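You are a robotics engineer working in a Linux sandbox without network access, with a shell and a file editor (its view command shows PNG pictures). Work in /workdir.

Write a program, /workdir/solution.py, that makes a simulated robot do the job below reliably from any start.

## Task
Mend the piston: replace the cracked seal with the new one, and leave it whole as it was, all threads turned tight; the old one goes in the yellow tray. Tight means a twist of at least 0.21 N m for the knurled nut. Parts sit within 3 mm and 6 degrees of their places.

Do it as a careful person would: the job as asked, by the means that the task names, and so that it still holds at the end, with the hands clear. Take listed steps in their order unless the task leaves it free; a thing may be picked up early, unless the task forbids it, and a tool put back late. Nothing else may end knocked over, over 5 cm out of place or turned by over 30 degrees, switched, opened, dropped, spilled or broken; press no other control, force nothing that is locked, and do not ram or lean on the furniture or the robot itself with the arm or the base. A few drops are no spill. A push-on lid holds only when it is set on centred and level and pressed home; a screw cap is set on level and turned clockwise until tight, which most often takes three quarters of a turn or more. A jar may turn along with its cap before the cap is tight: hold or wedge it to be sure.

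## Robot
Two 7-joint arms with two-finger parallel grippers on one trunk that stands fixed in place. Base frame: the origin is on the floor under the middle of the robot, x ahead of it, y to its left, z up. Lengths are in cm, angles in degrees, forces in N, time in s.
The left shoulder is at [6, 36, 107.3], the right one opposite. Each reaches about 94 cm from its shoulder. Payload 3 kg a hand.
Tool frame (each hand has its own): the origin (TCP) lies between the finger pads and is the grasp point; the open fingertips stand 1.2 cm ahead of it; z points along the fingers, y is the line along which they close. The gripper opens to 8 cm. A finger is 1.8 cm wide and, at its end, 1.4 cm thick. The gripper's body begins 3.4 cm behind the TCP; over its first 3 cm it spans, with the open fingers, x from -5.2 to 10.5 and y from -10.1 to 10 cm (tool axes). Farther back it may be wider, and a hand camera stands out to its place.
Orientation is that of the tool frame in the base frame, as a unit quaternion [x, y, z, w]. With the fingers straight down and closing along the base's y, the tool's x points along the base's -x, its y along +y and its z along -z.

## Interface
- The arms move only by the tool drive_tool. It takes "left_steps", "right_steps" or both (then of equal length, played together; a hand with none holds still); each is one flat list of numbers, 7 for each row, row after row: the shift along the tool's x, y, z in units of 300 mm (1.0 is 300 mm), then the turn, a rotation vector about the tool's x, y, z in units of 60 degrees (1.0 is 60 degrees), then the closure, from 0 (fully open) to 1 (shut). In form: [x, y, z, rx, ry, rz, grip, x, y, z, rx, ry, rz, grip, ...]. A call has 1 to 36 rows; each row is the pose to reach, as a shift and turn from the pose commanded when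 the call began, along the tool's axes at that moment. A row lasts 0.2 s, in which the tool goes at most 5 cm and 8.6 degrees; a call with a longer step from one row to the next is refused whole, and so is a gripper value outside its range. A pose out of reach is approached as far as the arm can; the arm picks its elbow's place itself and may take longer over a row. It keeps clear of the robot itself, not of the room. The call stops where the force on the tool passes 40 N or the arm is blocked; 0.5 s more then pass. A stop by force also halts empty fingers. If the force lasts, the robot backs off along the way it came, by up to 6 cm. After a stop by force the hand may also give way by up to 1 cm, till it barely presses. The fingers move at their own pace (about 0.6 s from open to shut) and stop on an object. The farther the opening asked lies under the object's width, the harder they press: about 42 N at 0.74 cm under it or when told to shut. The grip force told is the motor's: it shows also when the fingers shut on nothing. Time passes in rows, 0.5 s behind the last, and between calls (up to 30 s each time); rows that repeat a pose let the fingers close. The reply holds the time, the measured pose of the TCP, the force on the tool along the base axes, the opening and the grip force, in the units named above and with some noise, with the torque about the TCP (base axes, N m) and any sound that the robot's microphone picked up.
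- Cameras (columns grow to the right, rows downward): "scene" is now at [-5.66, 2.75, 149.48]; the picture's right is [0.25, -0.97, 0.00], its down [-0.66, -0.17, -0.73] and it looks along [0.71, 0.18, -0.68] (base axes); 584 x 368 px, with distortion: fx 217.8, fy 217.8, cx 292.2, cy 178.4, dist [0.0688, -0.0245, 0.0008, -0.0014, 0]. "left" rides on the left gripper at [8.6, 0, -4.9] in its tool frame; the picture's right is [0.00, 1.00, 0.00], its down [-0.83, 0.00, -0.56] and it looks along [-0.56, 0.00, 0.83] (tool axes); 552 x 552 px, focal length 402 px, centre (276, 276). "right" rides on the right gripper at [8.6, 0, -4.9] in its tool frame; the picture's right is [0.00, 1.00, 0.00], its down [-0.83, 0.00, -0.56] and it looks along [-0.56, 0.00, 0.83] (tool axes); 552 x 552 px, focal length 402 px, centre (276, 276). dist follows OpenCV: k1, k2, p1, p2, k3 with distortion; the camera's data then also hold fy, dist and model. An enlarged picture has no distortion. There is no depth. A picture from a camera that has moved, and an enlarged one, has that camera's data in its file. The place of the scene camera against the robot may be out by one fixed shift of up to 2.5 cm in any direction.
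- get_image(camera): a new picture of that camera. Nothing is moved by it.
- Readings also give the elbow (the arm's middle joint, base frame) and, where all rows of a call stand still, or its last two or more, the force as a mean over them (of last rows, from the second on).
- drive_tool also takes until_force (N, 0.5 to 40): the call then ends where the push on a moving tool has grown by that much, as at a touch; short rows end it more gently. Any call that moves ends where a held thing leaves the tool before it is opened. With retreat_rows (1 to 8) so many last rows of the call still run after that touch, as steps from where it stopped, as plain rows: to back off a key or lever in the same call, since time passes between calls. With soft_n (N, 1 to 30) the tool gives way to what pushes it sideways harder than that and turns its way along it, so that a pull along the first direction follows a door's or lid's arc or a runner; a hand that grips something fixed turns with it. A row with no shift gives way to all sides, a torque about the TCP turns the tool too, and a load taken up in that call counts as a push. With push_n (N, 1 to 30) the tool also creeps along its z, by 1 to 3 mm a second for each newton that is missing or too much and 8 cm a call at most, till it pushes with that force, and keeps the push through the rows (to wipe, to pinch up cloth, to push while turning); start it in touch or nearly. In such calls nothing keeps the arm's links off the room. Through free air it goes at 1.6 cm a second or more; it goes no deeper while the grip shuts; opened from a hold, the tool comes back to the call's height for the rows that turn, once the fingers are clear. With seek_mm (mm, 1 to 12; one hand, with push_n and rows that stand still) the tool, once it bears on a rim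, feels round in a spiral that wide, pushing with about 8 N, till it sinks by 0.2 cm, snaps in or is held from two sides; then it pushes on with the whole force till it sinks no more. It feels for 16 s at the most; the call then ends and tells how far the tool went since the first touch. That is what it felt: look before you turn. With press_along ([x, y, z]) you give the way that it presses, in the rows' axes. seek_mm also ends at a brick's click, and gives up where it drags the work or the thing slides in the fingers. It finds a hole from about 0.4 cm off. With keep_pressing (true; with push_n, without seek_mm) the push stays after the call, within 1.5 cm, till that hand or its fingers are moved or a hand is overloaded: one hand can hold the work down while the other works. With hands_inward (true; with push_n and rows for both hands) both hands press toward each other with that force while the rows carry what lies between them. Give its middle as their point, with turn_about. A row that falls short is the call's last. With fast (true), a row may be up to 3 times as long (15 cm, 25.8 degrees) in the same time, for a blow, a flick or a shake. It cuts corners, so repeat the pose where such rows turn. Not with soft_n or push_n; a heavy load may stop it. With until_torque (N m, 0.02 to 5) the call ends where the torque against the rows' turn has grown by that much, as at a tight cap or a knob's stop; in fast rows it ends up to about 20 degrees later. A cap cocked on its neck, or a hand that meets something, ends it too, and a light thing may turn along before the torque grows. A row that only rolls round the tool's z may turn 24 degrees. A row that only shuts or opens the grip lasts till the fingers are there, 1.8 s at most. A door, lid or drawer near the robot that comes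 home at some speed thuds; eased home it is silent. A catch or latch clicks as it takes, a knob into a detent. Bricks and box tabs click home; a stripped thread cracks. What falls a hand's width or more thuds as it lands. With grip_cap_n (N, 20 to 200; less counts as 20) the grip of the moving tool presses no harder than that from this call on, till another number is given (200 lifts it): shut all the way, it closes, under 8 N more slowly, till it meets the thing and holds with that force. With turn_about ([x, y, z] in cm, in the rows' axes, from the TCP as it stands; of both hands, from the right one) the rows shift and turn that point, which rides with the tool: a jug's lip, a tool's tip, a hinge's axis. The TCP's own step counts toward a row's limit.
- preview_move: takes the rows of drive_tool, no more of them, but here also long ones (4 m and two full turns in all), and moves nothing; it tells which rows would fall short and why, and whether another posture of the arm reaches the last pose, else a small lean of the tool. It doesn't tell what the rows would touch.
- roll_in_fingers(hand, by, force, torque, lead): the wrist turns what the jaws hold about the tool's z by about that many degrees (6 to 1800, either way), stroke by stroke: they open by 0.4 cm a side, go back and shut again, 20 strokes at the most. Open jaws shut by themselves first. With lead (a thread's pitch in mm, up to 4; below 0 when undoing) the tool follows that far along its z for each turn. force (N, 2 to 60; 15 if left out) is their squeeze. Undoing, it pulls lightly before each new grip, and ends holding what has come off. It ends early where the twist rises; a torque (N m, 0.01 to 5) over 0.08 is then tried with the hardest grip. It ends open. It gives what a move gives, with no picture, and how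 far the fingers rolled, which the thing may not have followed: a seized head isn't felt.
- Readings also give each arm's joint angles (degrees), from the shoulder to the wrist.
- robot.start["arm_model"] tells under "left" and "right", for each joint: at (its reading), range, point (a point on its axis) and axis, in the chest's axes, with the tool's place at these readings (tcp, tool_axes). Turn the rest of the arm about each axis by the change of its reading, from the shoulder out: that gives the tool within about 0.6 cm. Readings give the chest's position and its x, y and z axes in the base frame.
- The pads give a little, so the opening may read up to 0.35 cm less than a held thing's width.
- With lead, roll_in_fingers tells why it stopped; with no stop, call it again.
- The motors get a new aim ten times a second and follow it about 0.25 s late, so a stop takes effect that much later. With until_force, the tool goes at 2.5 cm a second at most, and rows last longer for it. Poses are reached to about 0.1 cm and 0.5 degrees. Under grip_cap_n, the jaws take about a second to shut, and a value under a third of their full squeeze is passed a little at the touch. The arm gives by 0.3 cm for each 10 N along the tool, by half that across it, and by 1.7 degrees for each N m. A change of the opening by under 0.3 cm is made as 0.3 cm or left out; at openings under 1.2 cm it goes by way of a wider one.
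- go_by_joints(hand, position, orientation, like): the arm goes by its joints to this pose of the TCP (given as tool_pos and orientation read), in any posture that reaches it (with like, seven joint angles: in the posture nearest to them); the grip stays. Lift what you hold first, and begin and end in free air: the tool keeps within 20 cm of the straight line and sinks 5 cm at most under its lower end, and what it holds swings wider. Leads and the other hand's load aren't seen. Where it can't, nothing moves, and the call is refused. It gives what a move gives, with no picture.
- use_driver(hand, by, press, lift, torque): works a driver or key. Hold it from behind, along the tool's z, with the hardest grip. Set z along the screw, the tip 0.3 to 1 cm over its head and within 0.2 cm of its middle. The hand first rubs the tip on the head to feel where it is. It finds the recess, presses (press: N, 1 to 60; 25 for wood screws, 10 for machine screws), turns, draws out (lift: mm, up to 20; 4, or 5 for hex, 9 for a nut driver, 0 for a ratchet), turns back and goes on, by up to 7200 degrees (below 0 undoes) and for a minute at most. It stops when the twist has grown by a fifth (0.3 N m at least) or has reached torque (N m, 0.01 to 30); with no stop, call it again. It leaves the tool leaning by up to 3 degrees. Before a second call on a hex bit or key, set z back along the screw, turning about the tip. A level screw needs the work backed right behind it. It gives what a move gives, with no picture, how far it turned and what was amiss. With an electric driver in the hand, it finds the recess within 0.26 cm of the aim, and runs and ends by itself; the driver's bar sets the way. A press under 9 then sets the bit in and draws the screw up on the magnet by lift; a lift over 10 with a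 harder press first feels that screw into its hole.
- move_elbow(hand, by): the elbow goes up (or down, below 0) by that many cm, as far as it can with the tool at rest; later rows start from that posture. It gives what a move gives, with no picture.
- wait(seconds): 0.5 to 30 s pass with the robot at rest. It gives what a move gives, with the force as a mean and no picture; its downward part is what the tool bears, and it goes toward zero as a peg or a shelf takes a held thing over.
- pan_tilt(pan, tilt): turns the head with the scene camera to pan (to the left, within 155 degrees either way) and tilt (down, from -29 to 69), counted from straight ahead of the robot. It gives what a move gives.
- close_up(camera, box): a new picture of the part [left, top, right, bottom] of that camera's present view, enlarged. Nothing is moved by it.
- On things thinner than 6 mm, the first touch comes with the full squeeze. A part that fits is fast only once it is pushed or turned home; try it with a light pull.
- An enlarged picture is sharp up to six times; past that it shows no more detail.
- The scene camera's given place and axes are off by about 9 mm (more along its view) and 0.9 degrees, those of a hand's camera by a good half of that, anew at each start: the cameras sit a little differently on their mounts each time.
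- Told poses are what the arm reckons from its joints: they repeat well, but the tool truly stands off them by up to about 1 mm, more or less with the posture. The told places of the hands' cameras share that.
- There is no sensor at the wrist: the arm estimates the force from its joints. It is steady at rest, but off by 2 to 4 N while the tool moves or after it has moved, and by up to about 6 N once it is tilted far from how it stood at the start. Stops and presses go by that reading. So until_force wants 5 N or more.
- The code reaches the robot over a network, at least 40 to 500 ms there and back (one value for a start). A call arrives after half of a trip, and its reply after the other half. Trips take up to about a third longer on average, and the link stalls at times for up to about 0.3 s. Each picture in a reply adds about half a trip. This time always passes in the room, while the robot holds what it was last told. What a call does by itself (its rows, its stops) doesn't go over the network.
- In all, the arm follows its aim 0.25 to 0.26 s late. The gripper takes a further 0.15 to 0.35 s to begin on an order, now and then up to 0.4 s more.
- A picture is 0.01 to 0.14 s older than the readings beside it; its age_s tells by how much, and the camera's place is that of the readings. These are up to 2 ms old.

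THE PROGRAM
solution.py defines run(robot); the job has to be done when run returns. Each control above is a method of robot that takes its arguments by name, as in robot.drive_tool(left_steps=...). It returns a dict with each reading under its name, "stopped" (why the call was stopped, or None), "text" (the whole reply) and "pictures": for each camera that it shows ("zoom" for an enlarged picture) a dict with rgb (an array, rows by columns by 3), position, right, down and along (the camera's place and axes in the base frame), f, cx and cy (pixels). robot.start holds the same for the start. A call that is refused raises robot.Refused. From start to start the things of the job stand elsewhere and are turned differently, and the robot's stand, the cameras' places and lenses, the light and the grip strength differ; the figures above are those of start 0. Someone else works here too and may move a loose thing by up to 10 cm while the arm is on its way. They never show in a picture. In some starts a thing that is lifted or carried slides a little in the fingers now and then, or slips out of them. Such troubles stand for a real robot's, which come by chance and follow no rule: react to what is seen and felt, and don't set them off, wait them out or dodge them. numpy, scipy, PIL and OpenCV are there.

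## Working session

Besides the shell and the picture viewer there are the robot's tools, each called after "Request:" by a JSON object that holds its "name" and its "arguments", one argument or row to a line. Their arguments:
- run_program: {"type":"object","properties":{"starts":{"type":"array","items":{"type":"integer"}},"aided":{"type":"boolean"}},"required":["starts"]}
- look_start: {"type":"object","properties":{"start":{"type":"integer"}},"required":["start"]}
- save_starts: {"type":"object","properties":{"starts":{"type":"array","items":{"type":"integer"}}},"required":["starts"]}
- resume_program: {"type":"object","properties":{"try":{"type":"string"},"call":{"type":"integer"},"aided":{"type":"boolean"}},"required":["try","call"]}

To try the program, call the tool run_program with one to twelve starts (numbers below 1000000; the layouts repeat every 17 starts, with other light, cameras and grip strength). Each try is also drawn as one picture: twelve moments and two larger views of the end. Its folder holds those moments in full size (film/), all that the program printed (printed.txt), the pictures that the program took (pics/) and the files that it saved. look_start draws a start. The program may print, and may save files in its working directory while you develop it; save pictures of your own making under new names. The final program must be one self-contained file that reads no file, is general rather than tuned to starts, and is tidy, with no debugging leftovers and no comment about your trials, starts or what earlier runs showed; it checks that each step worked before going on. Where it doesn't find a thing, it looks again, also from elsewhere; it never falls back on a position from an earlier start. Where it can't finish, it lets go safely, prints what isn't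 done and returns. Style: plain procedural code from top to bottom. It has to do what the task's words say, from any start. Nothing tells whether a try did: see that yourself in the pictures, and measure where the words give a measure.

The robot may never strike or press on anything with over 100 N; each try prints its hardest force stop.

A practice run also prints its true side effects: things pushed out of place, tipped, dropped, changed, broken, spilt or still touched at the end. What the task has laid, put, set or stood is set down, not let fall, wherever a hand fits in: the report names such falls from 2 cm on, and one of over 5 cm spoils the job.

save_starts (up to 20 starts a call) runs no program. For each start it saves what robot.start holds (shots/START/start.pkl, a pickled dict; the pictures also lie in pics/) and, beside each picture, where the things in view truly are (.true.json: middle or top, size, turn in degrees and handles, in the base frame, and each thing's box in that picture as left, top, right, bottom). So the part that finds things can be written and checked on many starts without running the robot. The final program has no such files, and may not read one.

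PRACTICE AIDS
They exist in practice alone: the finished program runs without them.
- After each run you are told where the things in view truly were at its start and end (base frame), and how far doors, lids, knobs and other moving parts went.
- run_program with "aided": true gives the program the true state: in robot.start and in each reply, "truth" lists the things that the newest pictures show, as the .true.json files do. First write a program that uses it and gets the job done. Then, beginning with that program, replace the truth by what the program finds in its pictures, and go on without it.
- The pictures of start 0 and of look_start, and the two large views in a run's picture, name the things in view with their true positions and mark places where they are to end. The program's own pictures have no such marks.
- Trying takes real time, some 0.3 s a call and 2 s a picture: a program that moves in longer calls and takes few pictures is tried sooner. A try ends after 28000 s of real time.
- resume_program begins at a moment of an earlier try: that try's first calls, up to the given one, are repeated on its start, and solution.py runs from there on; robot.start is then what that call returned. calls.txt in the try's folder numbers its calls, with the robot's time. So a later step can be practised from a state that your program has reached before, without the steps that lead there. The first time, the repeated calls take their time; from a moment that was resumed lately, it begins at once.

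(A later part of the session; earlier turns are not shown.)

```bash
cd /workdir && for s in 144 142 146 149 139; do echo == $s; grep -E " screw | tighten |  fit .* nut|changed by|torque" runs/034_start$s/out.txt | tail -14 | sed -e 's/off \[.*\] lean//' | cut -c1-330; done
```

```text
== 144
 515.0 screw 9 0.104 -100.704 18.5 {'knu': ([70.0, -21.5, 84.5], -16.0, 0)}
 519.9   fit 38 nut [ 70.04 -21.49  84.65]  0.098 q 0.717 
 524.8 screw 10 0.039 -100.704 19.8 {'knu': ([70.0, -21.5, 84.5], 144.0, 0)}
 529.6   fit 39 nut [ 70.04 -21.47  84.59]  0.054 q 0.726 
 533.9 screw 11 -0.025 -101.19 17.4 {'knu': ([70.0, -21.5, 84.4], -53.0, 0)}
 538.6   fit 40 nut [ 70.04 -21.48  84.51]  0.018 q 0.709 
 541.9     @ [ 70.01 -21.53  85.17] F [-0.6, 0.3, 1.3] Tz -0.01 w 2.95 19.0 ['stopped in row 3 (right hand): the torque grew by the amount asked'] {'knu': ([70.0, -21.5, 84.4], -63.0, 0)}
 541.9 screw 12 -0.102 78.485 19.0 
 545.1   fit 41 nut [ 70.01 -21.49  84.5 ]  0.049 q 0.713 
 548.1     @ [ 70.02 -21.52  85.06] F [-0.8, -0.4, 2.9] Tz -0.06 w 2.93 20.8 ['stopped in row 3 (right hand): the torque grew by the amount asked'] {'knu': ([70.0, -21.5, 84.4], -82.0, 0)}
 548.1 screw 13 -0.112 77.027 20.8 
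 551.4   fit 42 nut [ 70.01 -21.48  84.5 ]  0.022 q 0.717 
 564.1 tighten 0.43 -0.058 [0.36 0.37 0.51 0.39 0.46] {'knu': ([70.0, -21.5, 84.4], -86.0, 0)}
 567.7   fit 43 nut [ 70.02 -21.51  84.59]  0.147 q 0.7 
== 142
 516.1   fit 35 nut [75.35 23.61 84.67]  0.149 q 0.73 
 522.3 screw 9 0.016 -100.661 17.7 {'knu': ([75.3, 23.7, 84.5], 105.0, 0)}
 528.4   fit 36 nut [75.38 23.61 84.59]  0.107 q 0.714 
 535.4     @ [75.33 23.67 85.14] F [-0.6, -0.2, -2.0] Tz -0.05 w 2.96 23.2 ['stopped in row 9 (left hand): the torque grew by the amount asked'] {'knu': ([75.3, 23.7, 84.4], -88.0, 0)}
 535.4 screw 10 -0.068 -95.575 23.2 
 540.8   fit 37 nut [75.37 23.6  84.54]  0.2 q 0.696 
 544.0     @ [75.31 23.62 85.18] F [0.7, -1.1, -2.1] Tz 0.02 w 2.92 21.6 ['stopped in row 3 (left hand): the torque grew by the amount asked'] {'knu': ([75.3, 23.7, 84.4], -99.0, 0)}
 544.0 screw 11 -0.12 82.203 21.6 
 547.8   fit 38 nut [75.39 23.63 84.51]  0.259 q 0.672 
 551.1     @ [75.27 23.56 85.03] F [-1.7, -2.7, -0.1] Tz 0.28 w 2.94 23.5 ['stopped in row 3 (left hand): the torque grew by the amount asked'] {'knu': ([75.3, 23.7, 84.4], -104.0, 0)}
 551.1 screw 12 -0.145 76.925 23.5 
 555.7   fit 39 nut [75.37 23.61 84.54]  0.177 q 0.676 
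 607.7 tighten 0.43 0.088 [ 0.5   0.39  0.32  0.34  0.3   0.27  0.28  0.2   0.28  0.13  0.05  0.02 -0.09 -0.14 -0.14  0.09  0.33  0.37  0.23  0.45  0.37  0.24  0.33  0.4   0.34  0.35  0.36  0.19  0.17  0.2   0.07  0.06  0.04
 611.7   fit 40 nut [75.33 23.63 84.62]  0.352 q 0.676 
== 146
 454.2   fit 36 nut [ 69.94 -21.55  84.65]  0.141 q 0.684 
 458.0 screw 9 -0.05 -100.729 18.6 {'knu': ([70.0, -21.5, 84.4], -52.0, 0)}
 463.0   fit 37 nut [ 69.95 -21.56  84.6 ]  0.199 q 0.665 {'knu': ([70.0, -21.5, 84.4], -53.0, 0)}
 466.4     @ [ 69.97 -21.43  85.17] F [1.6, 0.4, -0.3] Tz 0.15 w 2.83 20.3 ['stopped in row 7 (right hand): the torque grew by the amount asked'] {'knu': ([70.0, -21.5, 84.4], -160.0, 0)}
 466.4 screw 10 -0.107 -29.451 20.3 
 471.1   fit 38 nut [ 69.95 -21.56  84.56]  0.106 q 0.703 
 474.3     @ [ 69.98 -21.64  85.24] F [-0.1, -0.6, 0.1] Tz -0.08 w 2.94 22.6 ['stopped in row 2 (right hand): the torque grew by the amount asked'] 
 474.3 screw 11 -0.138 70.19 22.6 
 477.7   fit 39 nut [ 69.93 -21.54  84.55]  0.252 q 0.667 
 480.2     @ [ 70.02 -21.5   85.08] F [0.2, -1.2, 0.0] Tz -0.02 w 2.83 8.1 ['stopped in row 2 (right hand): the torque grew by the amount asked'] {'knu': ([70.0, -21.5, 84.4], -148.0, 0)}
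 480.2 screw 12 -0.156 92.846 8.1 
 483.0   fit 40 nut [ 69.95 -21.56  84.55]  0.269 q 0.675 
 506.9 tighten 0.44 -0.042 [0.26 0.18 0.29 0.34 0.29 0.41 0.26 0.27 0.29 0.17 0.17 0.2  0.06 0.17 0.11 0.02 0.12 0.32 0.48 0.53 0.41] {'knu': ([70.0, -21.5, 84.4], -162.0, 0)}
 510.2   fit 41 nut [ 69.93 -21.52  84.66]  0.667 q 0.722 {'knu': ([70.0, -21.5, 84.4], -163.0, 0)}
== 149
 472.0   fit 37 nut [75.35 23.68 84.68]  0.12 q 0.736 
 475.8 screw 9 -0.002 -100.404 18.4 {'knu': ([75.3, 23.7, 84.4], -2.0, 0)}
 481.4   fit 38 nut [75.35 23.67 84.61]  0.069 q 0.722 {'knu': ([75.3, 23.7, 84.4], -3.0, 0)}
 484.3     @ [75.32 23.74 85.24] F [0.3, -0.6, 2.4] Tz 0.08 w 2.83 20.3 ['stopped in row 4 (left hand): the torque grew by the amount asked'] {'knu': ([75.3, 23.7, 84.4], -39.0, 0)}
 484.3 screw 10 -0.071 43.314 20.3 
 487.7   fit 39 nut [75.37 23.67 84.6 ]  0.113 q 0.723 
 491.4     @ [75.4  23.78 85.15] F [-2.5, 1.2, -0.3] Tz 0.17 w 2.87 21.8 ['stopped in row 5 (left hand): the torque grew by the amount asked'] {'knu': ([75.3, 23.7, 84.4], -62.0, 0)}
 491.4 screw 11 -0.089 16.726 21.8 
 494.8   fit 40 nut [75.36 23.68 84.57]  0.098 q 0.72 
 497.3     @ [75.33 23.7  85.11] F [0.4, 0.1, 0.8] Tz -0.02 w 2.96 27.2 ['stopped in row 3 (left hand): the torque grew by the amount asked'] {'knu': ([75.3, 23.7, 84.4], -58.0, 0)}
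 497.3 screw 12 -0.118 81.82 27.2 
 500.2   fit 41 nut [75.36 23.67 84.58]  0.096 q 0.712 
 541.2 tighten 0.38 0.032 [ 0.17  0.13  0.22  0.09 -0.03  0.09 -0.17 -0.19 -0.26 -0.16  0.05  0.09  0.05  0.16  0.29  0.34  0.38  0.46  0.36  0.22  0.35  0.19  0.15  0.17  0.02  0.06  0.15  0.13 -0.01 -0.28 -0.17 -0.12  0.04
 544.4   fit 42 nut [75.33 23.75 84.68]  0.352 q 0.673 
== 139
 491.4 screw 8 0.042 49.85 18.1 
 494.9   fit 36 nut [ 70.06 -21.51  84.71]  0.389 q 0.72 
 499.0 screw 9 0.04 -100.236 18.4 {'knu': ([70.0, -21.5, 84.5], 129.0, 0)}
 503.9   fit 37 nut [ 70.09 -21.5   84.65]  0.178 q 0.705 
 508.1 screw 10 -0.02 -100.397 18.8 {'knu': ([70.0, -21.5, 84.4], -70.0, 0)}
 513.0   fit 38 nut [ 70.07 -21.53  84.57]  0.289 q 0.708 
 516.1     @ [ 70.   -21.51  85.15] F [0.5, -0.1, -0.1] Tz 0.04 w 2.92 21.5 ['stopped in row 4 (right hand): the torque grew by the amount asked'] {'knu': ([70.0, -21.5, 84.4], -103.0, 0)}
 516.1 screw 11 -0.096 56.142 21.5 
 519.6   fit 39 nut [ 70.08 -21.51  84.57]  0.354 q 0.702 
 522.6     @ [ 70.   -21.47  85.  ] F [-1.6, 1.5, 0.1] Tz 0.12 w 2.92 17.5 ['stopped in row 3 (right hand): the torque grew by the amount asked'] {'knu': ([70.0, -21.5, 84.4], -105.0, 0)}
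 522.6 screw 12 -0.096 53.347 17.5 
 526.5   fit 40 nut [ 70.05 -21.51  84.57]  0.153 q 0.71 
 549.1 tighten 0.46 0.172 [ 0.12  0.15  0.04 -0.   -0.04 -0.1  -0.22 -0.3  -0.2   0.23  0.14  0.42  0.5   0.45  0.47] {'knu': ([70.0, -21.5, 84.4], -111.0, 0)}
 552.9   fit 41 nut [ 70.06 -21.49  84.65]  0.416 q 0.712 
```

```bash
cd /workdir && ls dev; ls *.md notes* 2>/dev/null; tail -32 runs/034_start144/trace.txt | cut -c1-230
```

```text
build.py
calall.py
data.py
drops.py
ds.pkl
ds.py
lib0.py
lib1.py
log.sh
logm.py
main.py
main_015.py
main_022.py
main_031.py
main_034.py
mont.py
odd.sh
restore.py
t1.py
t2.py
t20.py
t21.py
t22.py
t23.py
t3.py
t30.py
t31.py
t32.py
t33.py
t4.py
t40.py
t41.py
t5.py
t6.py
t7.py
t8.py
trace.sh
vis.py
 533.9 r [ 70.02 -21.62  85.18] sw -101 el [29.3, -26.79, 128.29] [26.5, 35.8, -15.1, 102.5, 12.4, 43.4, 93.1] F [1.9, -1.3, 2.0] T [-0.07, 0.17, -0.09] w 2.84 17.4 
 535.0 r [ 69.98 -21.42  85.21] sw -101 el [29.3, -26.79, 128.29] [26.6, 35.8, -15.0, 102.5, 12.2, 43.3, 92.8] F [1.7, 0.3, 1.0] T [0.11, 0.23, 0.05] w 4.42 0.0 
 537.5 r [ 70.03 -21.44  85.25] sw 102 el [31.41, -36.09, 127.9] [-7.4, 37.2, 22.3, 102.0, -19.8, 44.6, -89.6] F [1.0, 1.9, 1.4] T [0.02, 0.32, -0.17] w 4.42 0.0 
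 538.6 r [ 70.02 -21.45  85.16] sw 100 el [31.41, -36.09, 127.9] [-7.4, 37.2, 22.2, 102.3, -19.1, 44.0, -88.2] F [1.6, 1.9, 1.1] T [0.01, 0.28, -0.1] w 4.42 0.2 
 540.7 r [ 69.99 -21.47  85.16] sw 100 el [31.31, -36.2, 127.9] [-7.4, 37.1, 22.2, 102.4, -19.1, 44.1, -88.2] F [1.3, 1.3, 1.2] T [0.05, 0.26, -0.13] w 2.95 19.2 
 541.9 r [ 70.01 -21.53  85.17] sw 78 el [31.21, -35.2, 128.1] [-4.0, 36.3, 18.3, 102.5, -15.7, 43.5, -69.2] F [-0.6, 0.3, 1.3] T [-0.03, 0.19, -0.01] w 2.95 19.0 stopped in row 3 (right hand): the torque grew by the amount
 543.2 r [ 70.03 -21.47  85.16] sw 78 el [31.11, -35.1, 128.09] [-3.9, 36.3, 18.3, 102.5, -15.7, 43.5, -69.1] F [0.5, 0.9, 0.4] T [0.06, 0.22, -0.04] w 4.44 0.2 
 544.0 r [ 70.02 -21.49  85.09] sw 101 el [31.41, -36.2, 127.81] [-7.6, 37.3, 22.4, 102.3, -19.5, 44.1, -89.8] F [0.5, 0.7, 0.7] T [0.04, 0.32, -0.07] w 4.44 0.0 
 545.1 r [ 70.02 -21.48  85.08] sw 100 el [31.41, -36.2, 127.81] [-7.4, 37.2, 22.2, 102.3, -19.2, 44.1, -88.6] F [0.7, 1.0, 0.9] T [0.01, 0.44, -0.02] w 4.44 0.0 
 547.0 r [ 70.   -21.48  85.08] sw 100 el [31.41, -36.2, 127.81] [-7.4, 37.2, 22.2, 102.3, -19.2, 44.1, -88.6] F [-0.3, 1.4, 1.6] T [-0.02, 0.34, -0.02] w 2.86 18.4 
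 548.1 r [ 70.02 -21.52  85.06] sw 77 el [31.2, -34.99, 128.09] [-3.6, 36.5, 17.9, 102.3, -15.5, 43.8, -67.7] F [-0.8, -0.4, 2.9] T [0.1, 0.24, -0.06] w 2.93 20.8 stopped in row 3 (right hand): the torque grew by the amount
 549.2 r [ 70.02 -21.44  85.06] sw 77 el [31.2, -35.09, 128.1] [-3.7, 36.4, 18.1, 102.4, -15.3, 43.4, -67.9] F [0.3, 1.9, 1.5] T [-0.07, 0.13, -0.14] w 4.42 0.0 
 550.3 r [ 70.01 -21.45  85.07] sw 101 el [31.41, -36.2, 127.79] [-7.6, 37.3, 22.5, 102.2, -19.4, 44.2, -89.8] F [1.4, 1.1, 0.2] T [-0.06, 0.24, -0.09] w 4.42 0.1 
 551.4 r [ 70.02 -21.46  85.08] sw 100 el [31.38, -36.11, 127.81] [-7.4, 37.2, 22.2, 102.2, -19.1, 44.1, -88.4] F [1.5, 1.9, 0.7] T [-0.17, 0.34, -0.08] w 4.42 0.0 
 552.9 r [ 70.06 -21.54  85.05] sw 59 el [31.0, -34.3, 128.21] [-0.9, 35.9, 14.8, 102.6, -12.3, 42.9, -51.9] F [0.7, 0.5, 0.4] T [-0.03, 0.16, -0.17] w 4.42 0.1 
 554.0 r [ 69.95 -21.48  85.04] sw 60 el [31.01, -34.31, 128.32] [-0.9, 35.8, 14.9, 102.8, -12.5, 42.9, -52.3] F [0.7, 0.3, 0.3] T [-0.03, 0.09, -0.08] w 4.42 0.0 
 554.8 r [ 69.94 -21.47  85.03] sw 57 el [30.89, -34.1, 128.31] [-0.4, 35.7, 14.4, 102.8, -12.0, 42.8, -49.7] F [0.1, 1.9, 0.8] T [-0.22, 0.02, -0.19] w 4.42 0.0 
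 555.7 r [ 69.96 -21.48  85.02] sw 53 el [30.91, -33.89, 128.29] [0.2, 35.7, 13.7, 102.7, -11.6, 43.0, -46.6] F [0.3, 1.3, 1.2] T [-0.09, 0.16, 0.07] w 4.42 0.0 
 556.6 r [ 69.97 -21.51  85.05] sw 51 el [30.9, -33.8, 128.29] [0.7, 35.6, 13.2, 102.7, -11.2, 42.9, -44.2] F [0.7, 1.7, 2.6] T [-0.22, 0.27, -0.04] w 4.42 0.0 
 557.5 r [ 69.99 -21.39  85.05] sw 48 el [30.89, -33.61, 128.29] [1.3, 35.6, 12.7, 102.6, -10.7, 42.9, -41.4] F [0.9, 1.9, 1.5] T [-0.28, 0.18, -0.08] w 4.42 0.0 
 558.4 r [ 69.99 -21.43  85.07] sw 45 el [30.9, -33.51, 128.29] [1.7, 35.5, 12.1, 102.7, -10.1, 42.8, -38.7] F [1.3, 1.7, 1.0] T [-0.34, 0.42, -0.05] w 4.42 0.0 
 559.6 r [ 70.06 -21.47  85.06] sw 45 el [30.9, -33.51, 128.29] [1.7, 35.5, 12.1, 102.6, -10.2, 42.8, -38.8] F [2.7, 0.1, 1.4] T [-0.13, 0.43, -0.08] w 2.86 27.9 
 560.5 r [ 70.06 -21.47  85.06] sw 43 el [30.8, -33.49, 128.3] [1.9, 35.5, 11.8, 102.6, -10.0, 42.7, -37.6] F [4.7, 0.0, 1.6] T [-0.11, 0.5, 0.3] w 2.86 27.4 
 561.4 r [ 70.06 -21.47  85.05] sw 41 el [30.81, -33.41, 128.4] [2.2, 35.4, 11.5, 102.7, -9.7, 42.6, -35.8] F [5.4, 0.7, 0.3] T [-0.42, 0.3, 0.31] w 2.86 28.0 
 562.3 r [ 70.04 -21.5   85.05] sw 40 el [30.8, -33.28, 128.41] [2.5, 35.4, 11.2, 102.7, -9.4, 42.5, -34.2] F [3.7, 1.1, 0.9] T [-0.25, 0.23, 0.45] w 2.88 28.5 
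 563.2 r [ 70.05 -21.5   85.05] sw 37 el [30.78, -33.2, 128.41] [2.9, 35.3, 10.8, 102.7, -9.1, 42.6, -32.2] F [4.8, -1.0, 1.4] T [-0.14, 0.21, 0.33] w 2.9 29.0 
 564.1 r [ 70.02 -21.55  85.07] sw 35 el [30.69, -33.1, 128.41] [3.2, 35.3, 10.4, 102.8, -8.7, 42.5, -30.3] F [4.4, 0.0, 2.2] T [-0.24, 0.1, 0.4] w 2.93 29.3 
 565.3 r [ 69.94 -21.4   85.08] sw 35 el [30.7, -33.0, 128.39] [3.4, 35.2, 10.2, 102.9, -8.6, 42.5, -29.6] F [0.6, 2.8, 1.5] T [-0.26, 0.12, 0.04] w 4.42 0.1 
 566.6 r [ 69.98 -21.45  88.17] sw 35 el [29.51, -33.2, 129.78] [3.0, 32.1, 10.8, 102.9, -7.9, 45.6, -30.1] F [0.4, 1.2, 0.7] T [0.14, 0.12, 0.08] w 4.42 0.0 
 567.7 r [ 69.97 -21.44  88.3 ] sw 35 el [29.51, -33.1, 129.8] [3.3, 32.1, 10.6, 102.6, -8.3, 46.1, -29.7] F [0.4, 1.1, 0.4] T [0.1, 0.09, -0.04] w 4.42 0.0 
 569.2 r [ 69.97 -21.44  88.29] sw 35 el [29.51, -33.1, 129.8] [3.3, 32.1, 10.6, 102.6, -8.3, 46.1, -29.7] F [0.4, 1.1, 0.4] T [0.08, 0.08, -0.04] w 5.61 0.0 
 571.1 r [ 58.37 -24.27 102.3 ] sw 0 el [14.8, -34.09, 138.68] [4.0, 1.3, 8.6, 124.3, -0.1, 54.7, -0.5] F [1.5, 1.6, 0.7] T [-0.02, 0.28, 0.1] w 5.61 0.0 
```

```bash
cd /workdir && ls && ls dev && wc -l dev/main.py && grep -n "^def " dev/main.py
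```

```text
dev
pics
runs
shots
solution.py
start0
build.py
calall.py
data.py
drops.py
ds.pkl
ds.py
lib0.py
lib1.py
log.sh
logm.py
main.py
main_015.py
main_022.py
main_031.py
main_034.py
mont.py
odd.sh
restore.py
t1.py
t2.py
t20.py
t21.py
t22.py
t23.py
t3.py
t30.py
t31.py
t32.py
t33.py
t4.py
t40.py
t41.py
t5.py
t6.py
t7.py
t8.py
trace.sh
vis.py
1371 dev/main.py
62:def dbg(job, *a):  #DBG
65:def dbg_truth(job, reply):  #DBG
69:def dbg_news(job):  #DBG
73:def dbg_draw(job, view, rings, base, lean, tag):  #DBG
82:def unit(vector):
86:def heading_to(vector):
90:def along(heading):
94:def level_distance(points, place):
98:def white_of(rgb):
106:def make_view(picture, white=None, mount=np.zeros(6)):
117:def project(view, points):
122:def sample(image, pixels):
130:def share_in_picture(view, pixels):
136:def turned(view, lean):
141:def colour_map(view, colour):
161:def smoothed(view, blur):
165:def edge_map(view, blur):
178:def piston_rings(parts):
183:def circle(radius, height, count):
188:def visible(rings, points, eye):
200:def outline(rings, eye):
221:def faces(rings, eye):
232:def edge_normals(view, points, tangents):
238:def colour_match(view, rings, places):
247:def match(view, rings, places, step):
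262:def lattice(half_sizes, steps):
268:def search_level(views, rings, middle, span, avoid=()):
285:def search_around(view, rings, guess, span, step):
296:def nearest_edges(view, points, tangents, reach):
318:def fit(view, rings, guess, span, lean=None):
350:def leans(angles):
360:def fit_part(view, part, guess, span, most_lean):
378:def resting_height(part, axis):
386:def ground_grid(middle, height):
390:def changes(job, sets):
410:def find_tray(job, views, middle):
435:def over_tray(tray, points):
441:def stereo_points(views, table):
479:def clearance(points, tcp, axes, opening):
495:def righting_tilt(axis):
500:def plan_approach(job, tcp, opening, points, tilts=TILTS, axis=UP):
527:def tool_axes(heading, tilt=0.0):
533:def level(axes):
537:def swing_of(job, axes):
543:def read(job, reply):
554:def drive(job, rows, **options):
561:def set_jaws(job, opening):
566:def roll(job, clockwise, step=23.5, **options):
572:def move(job, tcp, axes=None, step=4.0, **options):
591:def travel(job, tcp, axes=None, step=4.0):
602:def settle(job, tcp, axes, tolerance=0.06):
610:def square_arm(job):
623:def at_height(place, height):
627:def rise(job):
634:def hover(job, place, axes):
645:def lower(job, tcp, axes, beyond=0.0):
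660:def picture(job):
666:def note_camera(job):
674:def close_up(job, place, radius):
686:def measure(job, part, guess, span, most_lean=30, least_quality=0.36):
695:def holds(job, part):
706:def grip(job, part):
717:def use_arm(job, hand):
724:def draw_back(job, hand):
729:def navy_patches(view):
737:def spot_piston(job):
760:def sight_piston(job):
782:def solve_mount(job, sightings, height=None):
803:def calibrate(job):
836:def survey(job, middle, turn=0):
862:def searches(job):
875:def likely_places(job, part):
894:def locate_tray(job):
903:def bare_radius(view, spot):
914:def free_spot(job, part):
938:def note_grasp(job, part, found):
944:def let_go(job, opening):
950:def lose(job, part):
957:def on_table(job, part, guess, near=False):
969:def without(job, part, middle, axis):
975:def grasp_point(part, middle, axis, axes):
981:def go_over(job, part, middle, axis=UP):
991:def find_part(job, part):
1009:def pick_up(job, part):
1032:def set_down(job, part, place, axes, opening):
1046:def set_aside(job, part):
1066:def on_piston(job, part):
1078:def seated(job, part, found, tolerance=0.15):
1083:def grip_on_piston(job, part, found, depth=0.0):
1098:def draw_off(job, part):
1107:def unscrew_nut(job, found):
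1130:def lift_off(job, part, found):
1136:def take_off(job, part):
1145:def tray_approach(job, tray):
1165:def lay_in_tray(job, tray):
1192:def discard_old_seal(job):
1208:def measure_held(job, part):
1215:def centre_held(job, part, height):
1228:def slide_on(job, part):
1259:def twist(job, clockwise):
1265:def tighten_nut(job):
1277:def screw_on_nut(job):
1312:def put_on(job, part):
1334:def withdraw(job):
1348:def run(robot):
```

```bash
cd /workdir && sed -n 1,82p dev/main.py
```

```text
"""Replace the cracked seal of the piston that stands in the vise.

One arm takes off the nut and the crown disc, lays the old seal in the yellow tray and puts the
new seal, the disc and the nut back. All parts are round, so each is modelled as a few chamfered
rings, which are matched to the edges and colours in the pictures. Lengths are in cm.
"""
from types import SimpleNamespace

import cv2
import numpy as np
from scipy.optimize import least_squares
from scipy.spatial import cKDTree
from scipy.spatial.transform import Rotation

UP = np.array([0.0, 0.0, 1.0])

# A ring is (inner radius, outer radius, bottom, top, chamfer, colour), measured from its part's
# origin: the middle of a loose part, and for the piston the shoulder that the seal sits on.
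CORE = [(0, 2.0, -1.6, 0, 0.1, "brass"), (0, 1.35, 0, 1.0, 0.1, "brass"),
        (0, 0.4, 1.0, 3.4, 0.11, None)]
VISE = [(0, 2.0, -6.5, -3.4, 0.1, "navy")]
SPIGOT_TOP, STUD_TOP, PISTON_TOP, PISTON_OVER_TABLE = 1.0, 3.4, 3.6, 7.6
PITCH = 0.125
TRAY_SIZE, TRAY_FLOOR, TRAY_RIM = np.array([12.0, 9.5]), 0.4, 2.2
USUAL_TABLE_HEIGHT = 74.0

# rest and seat: height of the part's middle over the table and on the piston; grasp: height of the
# TCP over that middle; squeeze and opening: the jaws' width to hold it and to pass over it;
# most_lean: 180 degrees if it has a wrong way up.
NUT = SimpleNamespace(
    name="nut", rest=1.0, seat=3.0, grasp=0.55, width=2.9, squeeze=2.0, opening=4.4,
    soft=False, most_lean=180,
    rings=[(0.43, 0.9, -1.0, -0.52, 0.08, None), (0.43, 1.46, -0.6, 0.6, 0.08, "steel")])
DISC = SimpleNamespace(
    name="crown disc", rest=0.5, seat=1.5, grasp=0.9, width=4.0, squeeze=3.2, opening=5.4,
    soft=False, most_lean=90, rings=[(0.43, 2.0, -0.5, 0.5, 0.1, "brass")])
OLD_SEAL = SimpleNamespace(
    name="old seal", rest=0.5, seat=0.5, grasp=0.85, width=4.3, squeeze=3.55, opening=5.6,
    soft=True, most_lean=90, rings=[(1.4, 2.15, -0.5, 0.5, 0.12, "black")])
NEW_SEAL = SimpleNamespace(
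    name="new seal", rest=0.5, seat=0.5, grasp=0.85, width=4.3, squeeze=3.55, opening=5.6,
    soft=True, most_lean=90, rings=[(1.4, 2.15, -0.5, 0.5, 0.12, "red")])

# Boxes (lowest corner, highest corner) in the tool frame: gripper body, camera, wrist.
HAND_BOXES = [((-5.2, -10.2, -14), (4, 10.2, -3.4)), ((0, -2.6, -14), (10.6, 2.6, -3.4)),
              ((-7, -7, -30), (7, 7, -12))]
FINGERTIP, FINGER_WIDTH = 1.2, 1.8
FINGER_ROW = 370  # the fingers and what they hold fill the hand's picture below this row
HOVER = PISTON_TOP + 3.0  # TCP height over the piston's origin at which a held part clears the stud
SWING = 100  # the wrist works this many degrees to either side of the arm's own heading
TILTS = (0, 9, 17, 25, 32, -12, -24, -36, -44)  # with these only the fingertips reach the table
LEANING = 10  # degrees from which a part does not count as upright
MOST_ROWS = 22  # keeps the turn of one call under half a circle
ARM_REACH = 70.0  # from the shoulder to the wrist
# The nut needs 0.21 N m. The arm's torque reading is rough, so it is asked to show more.
TIGHT_ENOUGH, FINGER_TIGHT = 0.3, 0.42


class Unfinished(Exception):
    """A step that could not be done."""
import builtins, pickle  #DBG
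def dbg(job, *a):  #DBG
    np.set_printoptions(precision=2, suppress=True, linewidth=200)  #DBG
    builtins.print("%6.1f" % job.reply.get("clock", 0), *[round(float(x), 3) if isinstance(x, (float, np.floating)) else x for x in a], file=open("out.txt", "a"))  #DBG
def dbg_truth(job, reply):  #DBG
    for t in reply.get("truth") or []:  #DBG
        if t["name"] in ("knurled nut", "brass crown disc", "cracked seal", "new seal", "tray"):  #DBG
            job.__dict__.setdefault("T", {})[t["name"][:3]] = (t.get("centre") or t.get("top"), t.get("yaw"), t.get("tilt"))  #DBG
def dbg_news(job):  #DBG
    T, S = job.__dict__.setdefault("T", {}), job.__dict__.setdefault("S", {})  #DBG
    new = {k: v for k, v in T.items() if S.get(k) != v}; S.update(T)  #DBG
    return new or ""  #DBG
def dbg_draw(job, view, rings, base, lean, tag):  #DBG
    im = view.rgb[:, :, ::-1].copy(); pts, _ = outline(rings, (view.eye - base) @ lean)  #DBG
    for u, v in project(view, pts @ lean.T + base) - 0.5: cv2.circle(im, (int(np.clip(u, -99, 999) * 16), int(np.clip(v, -99, 999) * 16)), 14, (0, 255, 0), -1, cv2.LINE_AA, 4)  #DBG
    job.n = getattr(job, "n", 0) + 1; cv2.putText(im, "%d %s" % (job.n, tag), (4, 22), 0, 0.7, (0, 255, 255), 2); cv2.imwrite("fit%03d.jpg" % job.n, im)  #DBG
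    return job.n  #DBG


# ---------------------------------------------------------------- pictures

def unit(vector):
```

```bash
cd /workdir && sed -n 525,720p dev/main.py
```

```text
# ---------------------------------------------------------------- moving and looking

def tool_axes(heading, tilt=0.0):
    """Fingers down with the camera looking toward heading; tilt points them that way, too."""
    turn = Rotation.from_euler("ZY", [heading, -tilt], degrees=True)
    return turn.as_matrix() @ np.diag([-1.0, 1.0, -1.0])


def level(axes):
    return tool_axes(heading_to(-axes[:, 0]))


def swing_of(job, axes):
    """The hand's heading against the arm's, counted within the wrist's range."""
    lowest = -180 - 45 * np.sign(job.shoulder[1])
    return (heading_to(-axes[:, 0]) - job.heading - lowest) % 360 + lowest


def read(job, reply):
    job.reply = reply
    job.tcp = np.array(reply[job.hand + "_tool_pos"], float)
    job.axes = Rotation.from_quat(reply[job.hand + "_orientation"]).as_matrix()
    dbg_truth(job, reply)  #DBG
    txt = [l.split("; the comm")[0][:200] for l in reply["text"].split("\n") if l and not l.startswith(("left_", "right_", "chest", "head", "clock", "truth", "stops so far", "hardest")) and "joints allow" not in l]  #DBG
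    np.set_printoptions(precision=2, suppress=True, linewidth=200); builtins.print("%6.1f" % reply["clock"], job.hand[0], job.tcp, "sw %.0f" % swing_of(job, job.axes), "el", reply[job.hand + "_elbow"], reply[job.hand + "_joint angles"], "F", reply[job.hand + "_ft_force"], "T", reply[job.hand + "_wrist_torque"], "w", reply[job.hand + "_gripper_width"], reply[job.hand + "_finger_force"], (reply["stopped"] or "")[:60], file=open("trace.txt", "a"))  #DBG
    if txt or getattr(job, "loud", 0): dbg(job, "    @", job.tcp, "F", reply[job.hand + "_ft_force"], "Tz", reply[job.hand + "_wrist_torque"][2], "w", reply[job.hand + "_gripper_width"], reply[job.hand + "_finger_force"], txt, dbg_news(job))  #DBG
    return reply["stopped"]


def drive(job, rows, **options):
    """Play rows of (shift, turn) in the tool's axes. Gives the reason if the call was stopped."""
    steps = [float(value) for shift, turn in rows
             for value in (*np.divide(shift, 30), *np.divide(turn, 60), 1 - job.opening / 8)]
    return read(job, job.robot.drive_tool(**{job.hand + "_steps": steps}, **options))


def set_jaws(job, opening):
    job.opening = opening
    return drive(job, [(np.zeros(3), np.zeros(3))])


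def roll(job, clockwise, step=23.5, **options):
    count = int(np.ceil(abs(clockwise) / step))
    return drive(job, [(np.zeros(3), UP * clockwise * (row + 1) / count) for row in range(count)],
                 **options)


def move(job, tcp, axes=None, step=4.0, **options):
    """Go straight to a pose. Gives the reason if the move was stopped."""
    axes = job.axes if axes is None else axes
    for _ in range(6):
        swing = np.radians(swing_of(job, axes) - swing_of(job, job.axes)) * UP
        rest = (Rotation.from_rotvec(-swing) * Rotation.from_matrix(axes @ job.axes.T)).as_rotvec()
        angle = np.degrees(np.linalg.norm(swing) + np.linalg.norm(rest))
        count = int(max(1, np.ceil(np.linalg.norm(tcp - job.tcp) / step), np.ceil(angle / 7.5)))
        rows = []
        for row in range(min(count + 1, MOST_ROWS)):
            share = min(1, (row + 1) / count)
            turn = Rotation.from_rotvec(share * swing) * Rotation.from_rotvec(share * rest)
            rows.append((share * (tcp - job.tcp) @ job.axes, turn.as_rotvec(True) @ job.axes))
        stopped = drive(job, rows, **options)
        if stopped or count < MOST_ROWS:
            return stopped
    return "the pose is out of reach"


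def travel(job, tcp, axes=None, step=4.0):
    """A move through free air. Only a part that shifts in the jaws may interrupt it."""
    for _ in range(4):
        stopped = move(job, tcp, axes, step)
        if not stopped:
            return
        if "left the tool" not in stopped:
            break
    raise Unfinished("the arm was stopped on its way: " + stopped)


def settle(job, tcp, axes, tolerance=0.06):
    """Go to a pose nearby and take up what error is left."""
    for _ in range(3):
        travel(job, tcp, axes, step=1.5)
        if level_distance(job.tcp, tcp) < tolerance:
            return


def square_arm(job):
    """Go above the piston and bring the elbow, which drifts sideways, back over the arm's line."""
    tcp, axes = job.piston + 14 * UP, tool_axes(job.heading)
    travel(job, tcp, axes)
    _, lift, swivel, bend, _, pitch, _ = job.reply[job.hand + "_joint angles"]
    if abs(swivel) > 8:
        turn = job.heading * job.robot.start["arm_model"][job.hand]["axis"][0][2]
        read(job, job.robot.go_by_joints(
            hand=job.hand, position=tcp.tolist(), like=[float(turn), lift, 0, bend, 0, pitch, 0],
            orientation=Rotation.from_matrix(axes).as_quat().tolist()))
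        dbg(job, "squared", swivel, job.reply[job.hand + "_joint angles"], job.tcp - tcp)  #DBG


def at_height(place, height):
    return np.array([place[0], place[1], height])


def rise(job):
    """Go straight up until the hand and what it holds are clear of the piston."""
    height = job.piston[2] + HOVER
    if job.tcp[2] < height - 0.5:
        travel(job, at_height(job.tcp, height), step=2.0)


def hover(job, place, axes):
    """Go above a place. The hand does its wide turns above the piston, where there is room."""
    rise(job)
    height, step = job.piston[2] + HOVER, 1.5 if job.held else 3.0
    if abs(swing_of(job, axes) - swing_of(job, job.axes)) > 20:
        if level_distance(job.tcp, job.piston) > 2:
            travel(job, at_height(job.piston, height), level(job.axes), step)
        travel(job, at_height(job.piston, height), level(axes))
    travel(job, at_height(place, height), axes, step)


def lower(job, tcp, axes, beyond=0.0):
    """Go down to tcp, or to a touch up to beyond below it. Gives the height left over tcp."""
    for goal, step, force in ((0.7, 0.5, 9), (-beyond, 0.15, 6)):
        for _ in range(4):
            height = job.tcp[2]
            if height < tcp[2] + goal + 0.05:
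                break
            if not move(job, tcp + goal * UP, axes, step, until_force=force):
                break
            if (job.tcp[2] > height - 0.15 or job.tcp[2] < tcp[2] + 0.15
                    or (job.held and not holds(job, job.held))):
                return job.tcp[2] - tcp[2]
    return job.tcp[2] - tcp[2]


def picture(job):
    reply = job.robot.get_image(camera=job.hand)
    dbg_truth(job, reply)  #DBG
    return make_view(reply["pictures"][job.hand], job.white, job.mount)


def note_camera(job):
    """Take a picture, and note where the hand's camera sits in the tool's axes."""
    view = picture(job)
    job.camera = turned(view, job.axes)
    job.camera.eye = (view.eye - job.tcp) @ job.axes
    return view


def close_up(job, place, radius):
    """An enlarged picture from the hand's camera of what lies within radius of a place."""
    camera, place = job.camera, (place - job.tcp) @ job.axes
    depth = max(5.0, (place - camera.eye) @ camera.axes[2])
    size = min(camera.rgb.shape[:2])
    side = int(np.clip(2.2 * radius * camera.focal / depth, size / 6, size))
    left, top = np.clip(project(camera, place) - side / 2, 0, size - side).astype(int).tolist()
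    reply = job.robot.close_up(camera=job.hand, box=[left, top, left + side, top + side])
    dbg_truth(job, reply)  #DBG
    return make_view(reply["pictures"]["zoom"], job.white, job.mount)


def measure(job, part, guess, span, most_lean=30, least_quality=0.36):
    """How the hand's camera sees a part that is within span of the guess; None if it does not."""
    view = close_up(job, guess, part.width / 2 + span + 0.6)
    found = fit_part(view, part, guess, span, most_lean)
    n = dbg_draw(job, view, part.rings, found.place, found.lean, "%s %.2f" % (part.name, found.quality))  #DBG
    dbg(job, "  fit", n, part.name, found.place, "off", found.place - guess, "lean", found.degrees, "q", found.quality, dbg_news(job))  #DBG
    return found if found.quality > least_quality else None


def holds(job, part):
    for _ in range(2):
        width = job.reply[job.hand + "_gripper_width"]
        force = job.reply[job.hand + "_finger_force"]
        if force > 1.2 and (part.soft or abs(width - part.width) < 0.4):
            return True
        read(job, job.robot.wait(seconds=0.7))
    dbg(job, "NOT HELD", part.name, width, force)  #DBG
    return False


def grip(job, part):
    """Shut the jaws on a part, a second time if they are stopped. Gives whether it is held."""
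    if set_jaws(job, part.squeeze):
        set_jaws(job, part.opening)
        set_jaws(job, part.squeeze)
    dbg(job, "gripped", part.name, job.tcp, job.reply[job.hand + "_gripper_width"], job.reply[job.hand + "_finger_force"], dbg_news(job))  #DBG
    return holds(job, part)


# ---------------------------------------------------------------- finding the work

def use_arm(job, hand):
    job.hand = hand
    job.shoulder = np.add(job.reply["chest position"],
                          job.robot.start["arm_model"][hand]["point"][0])
```

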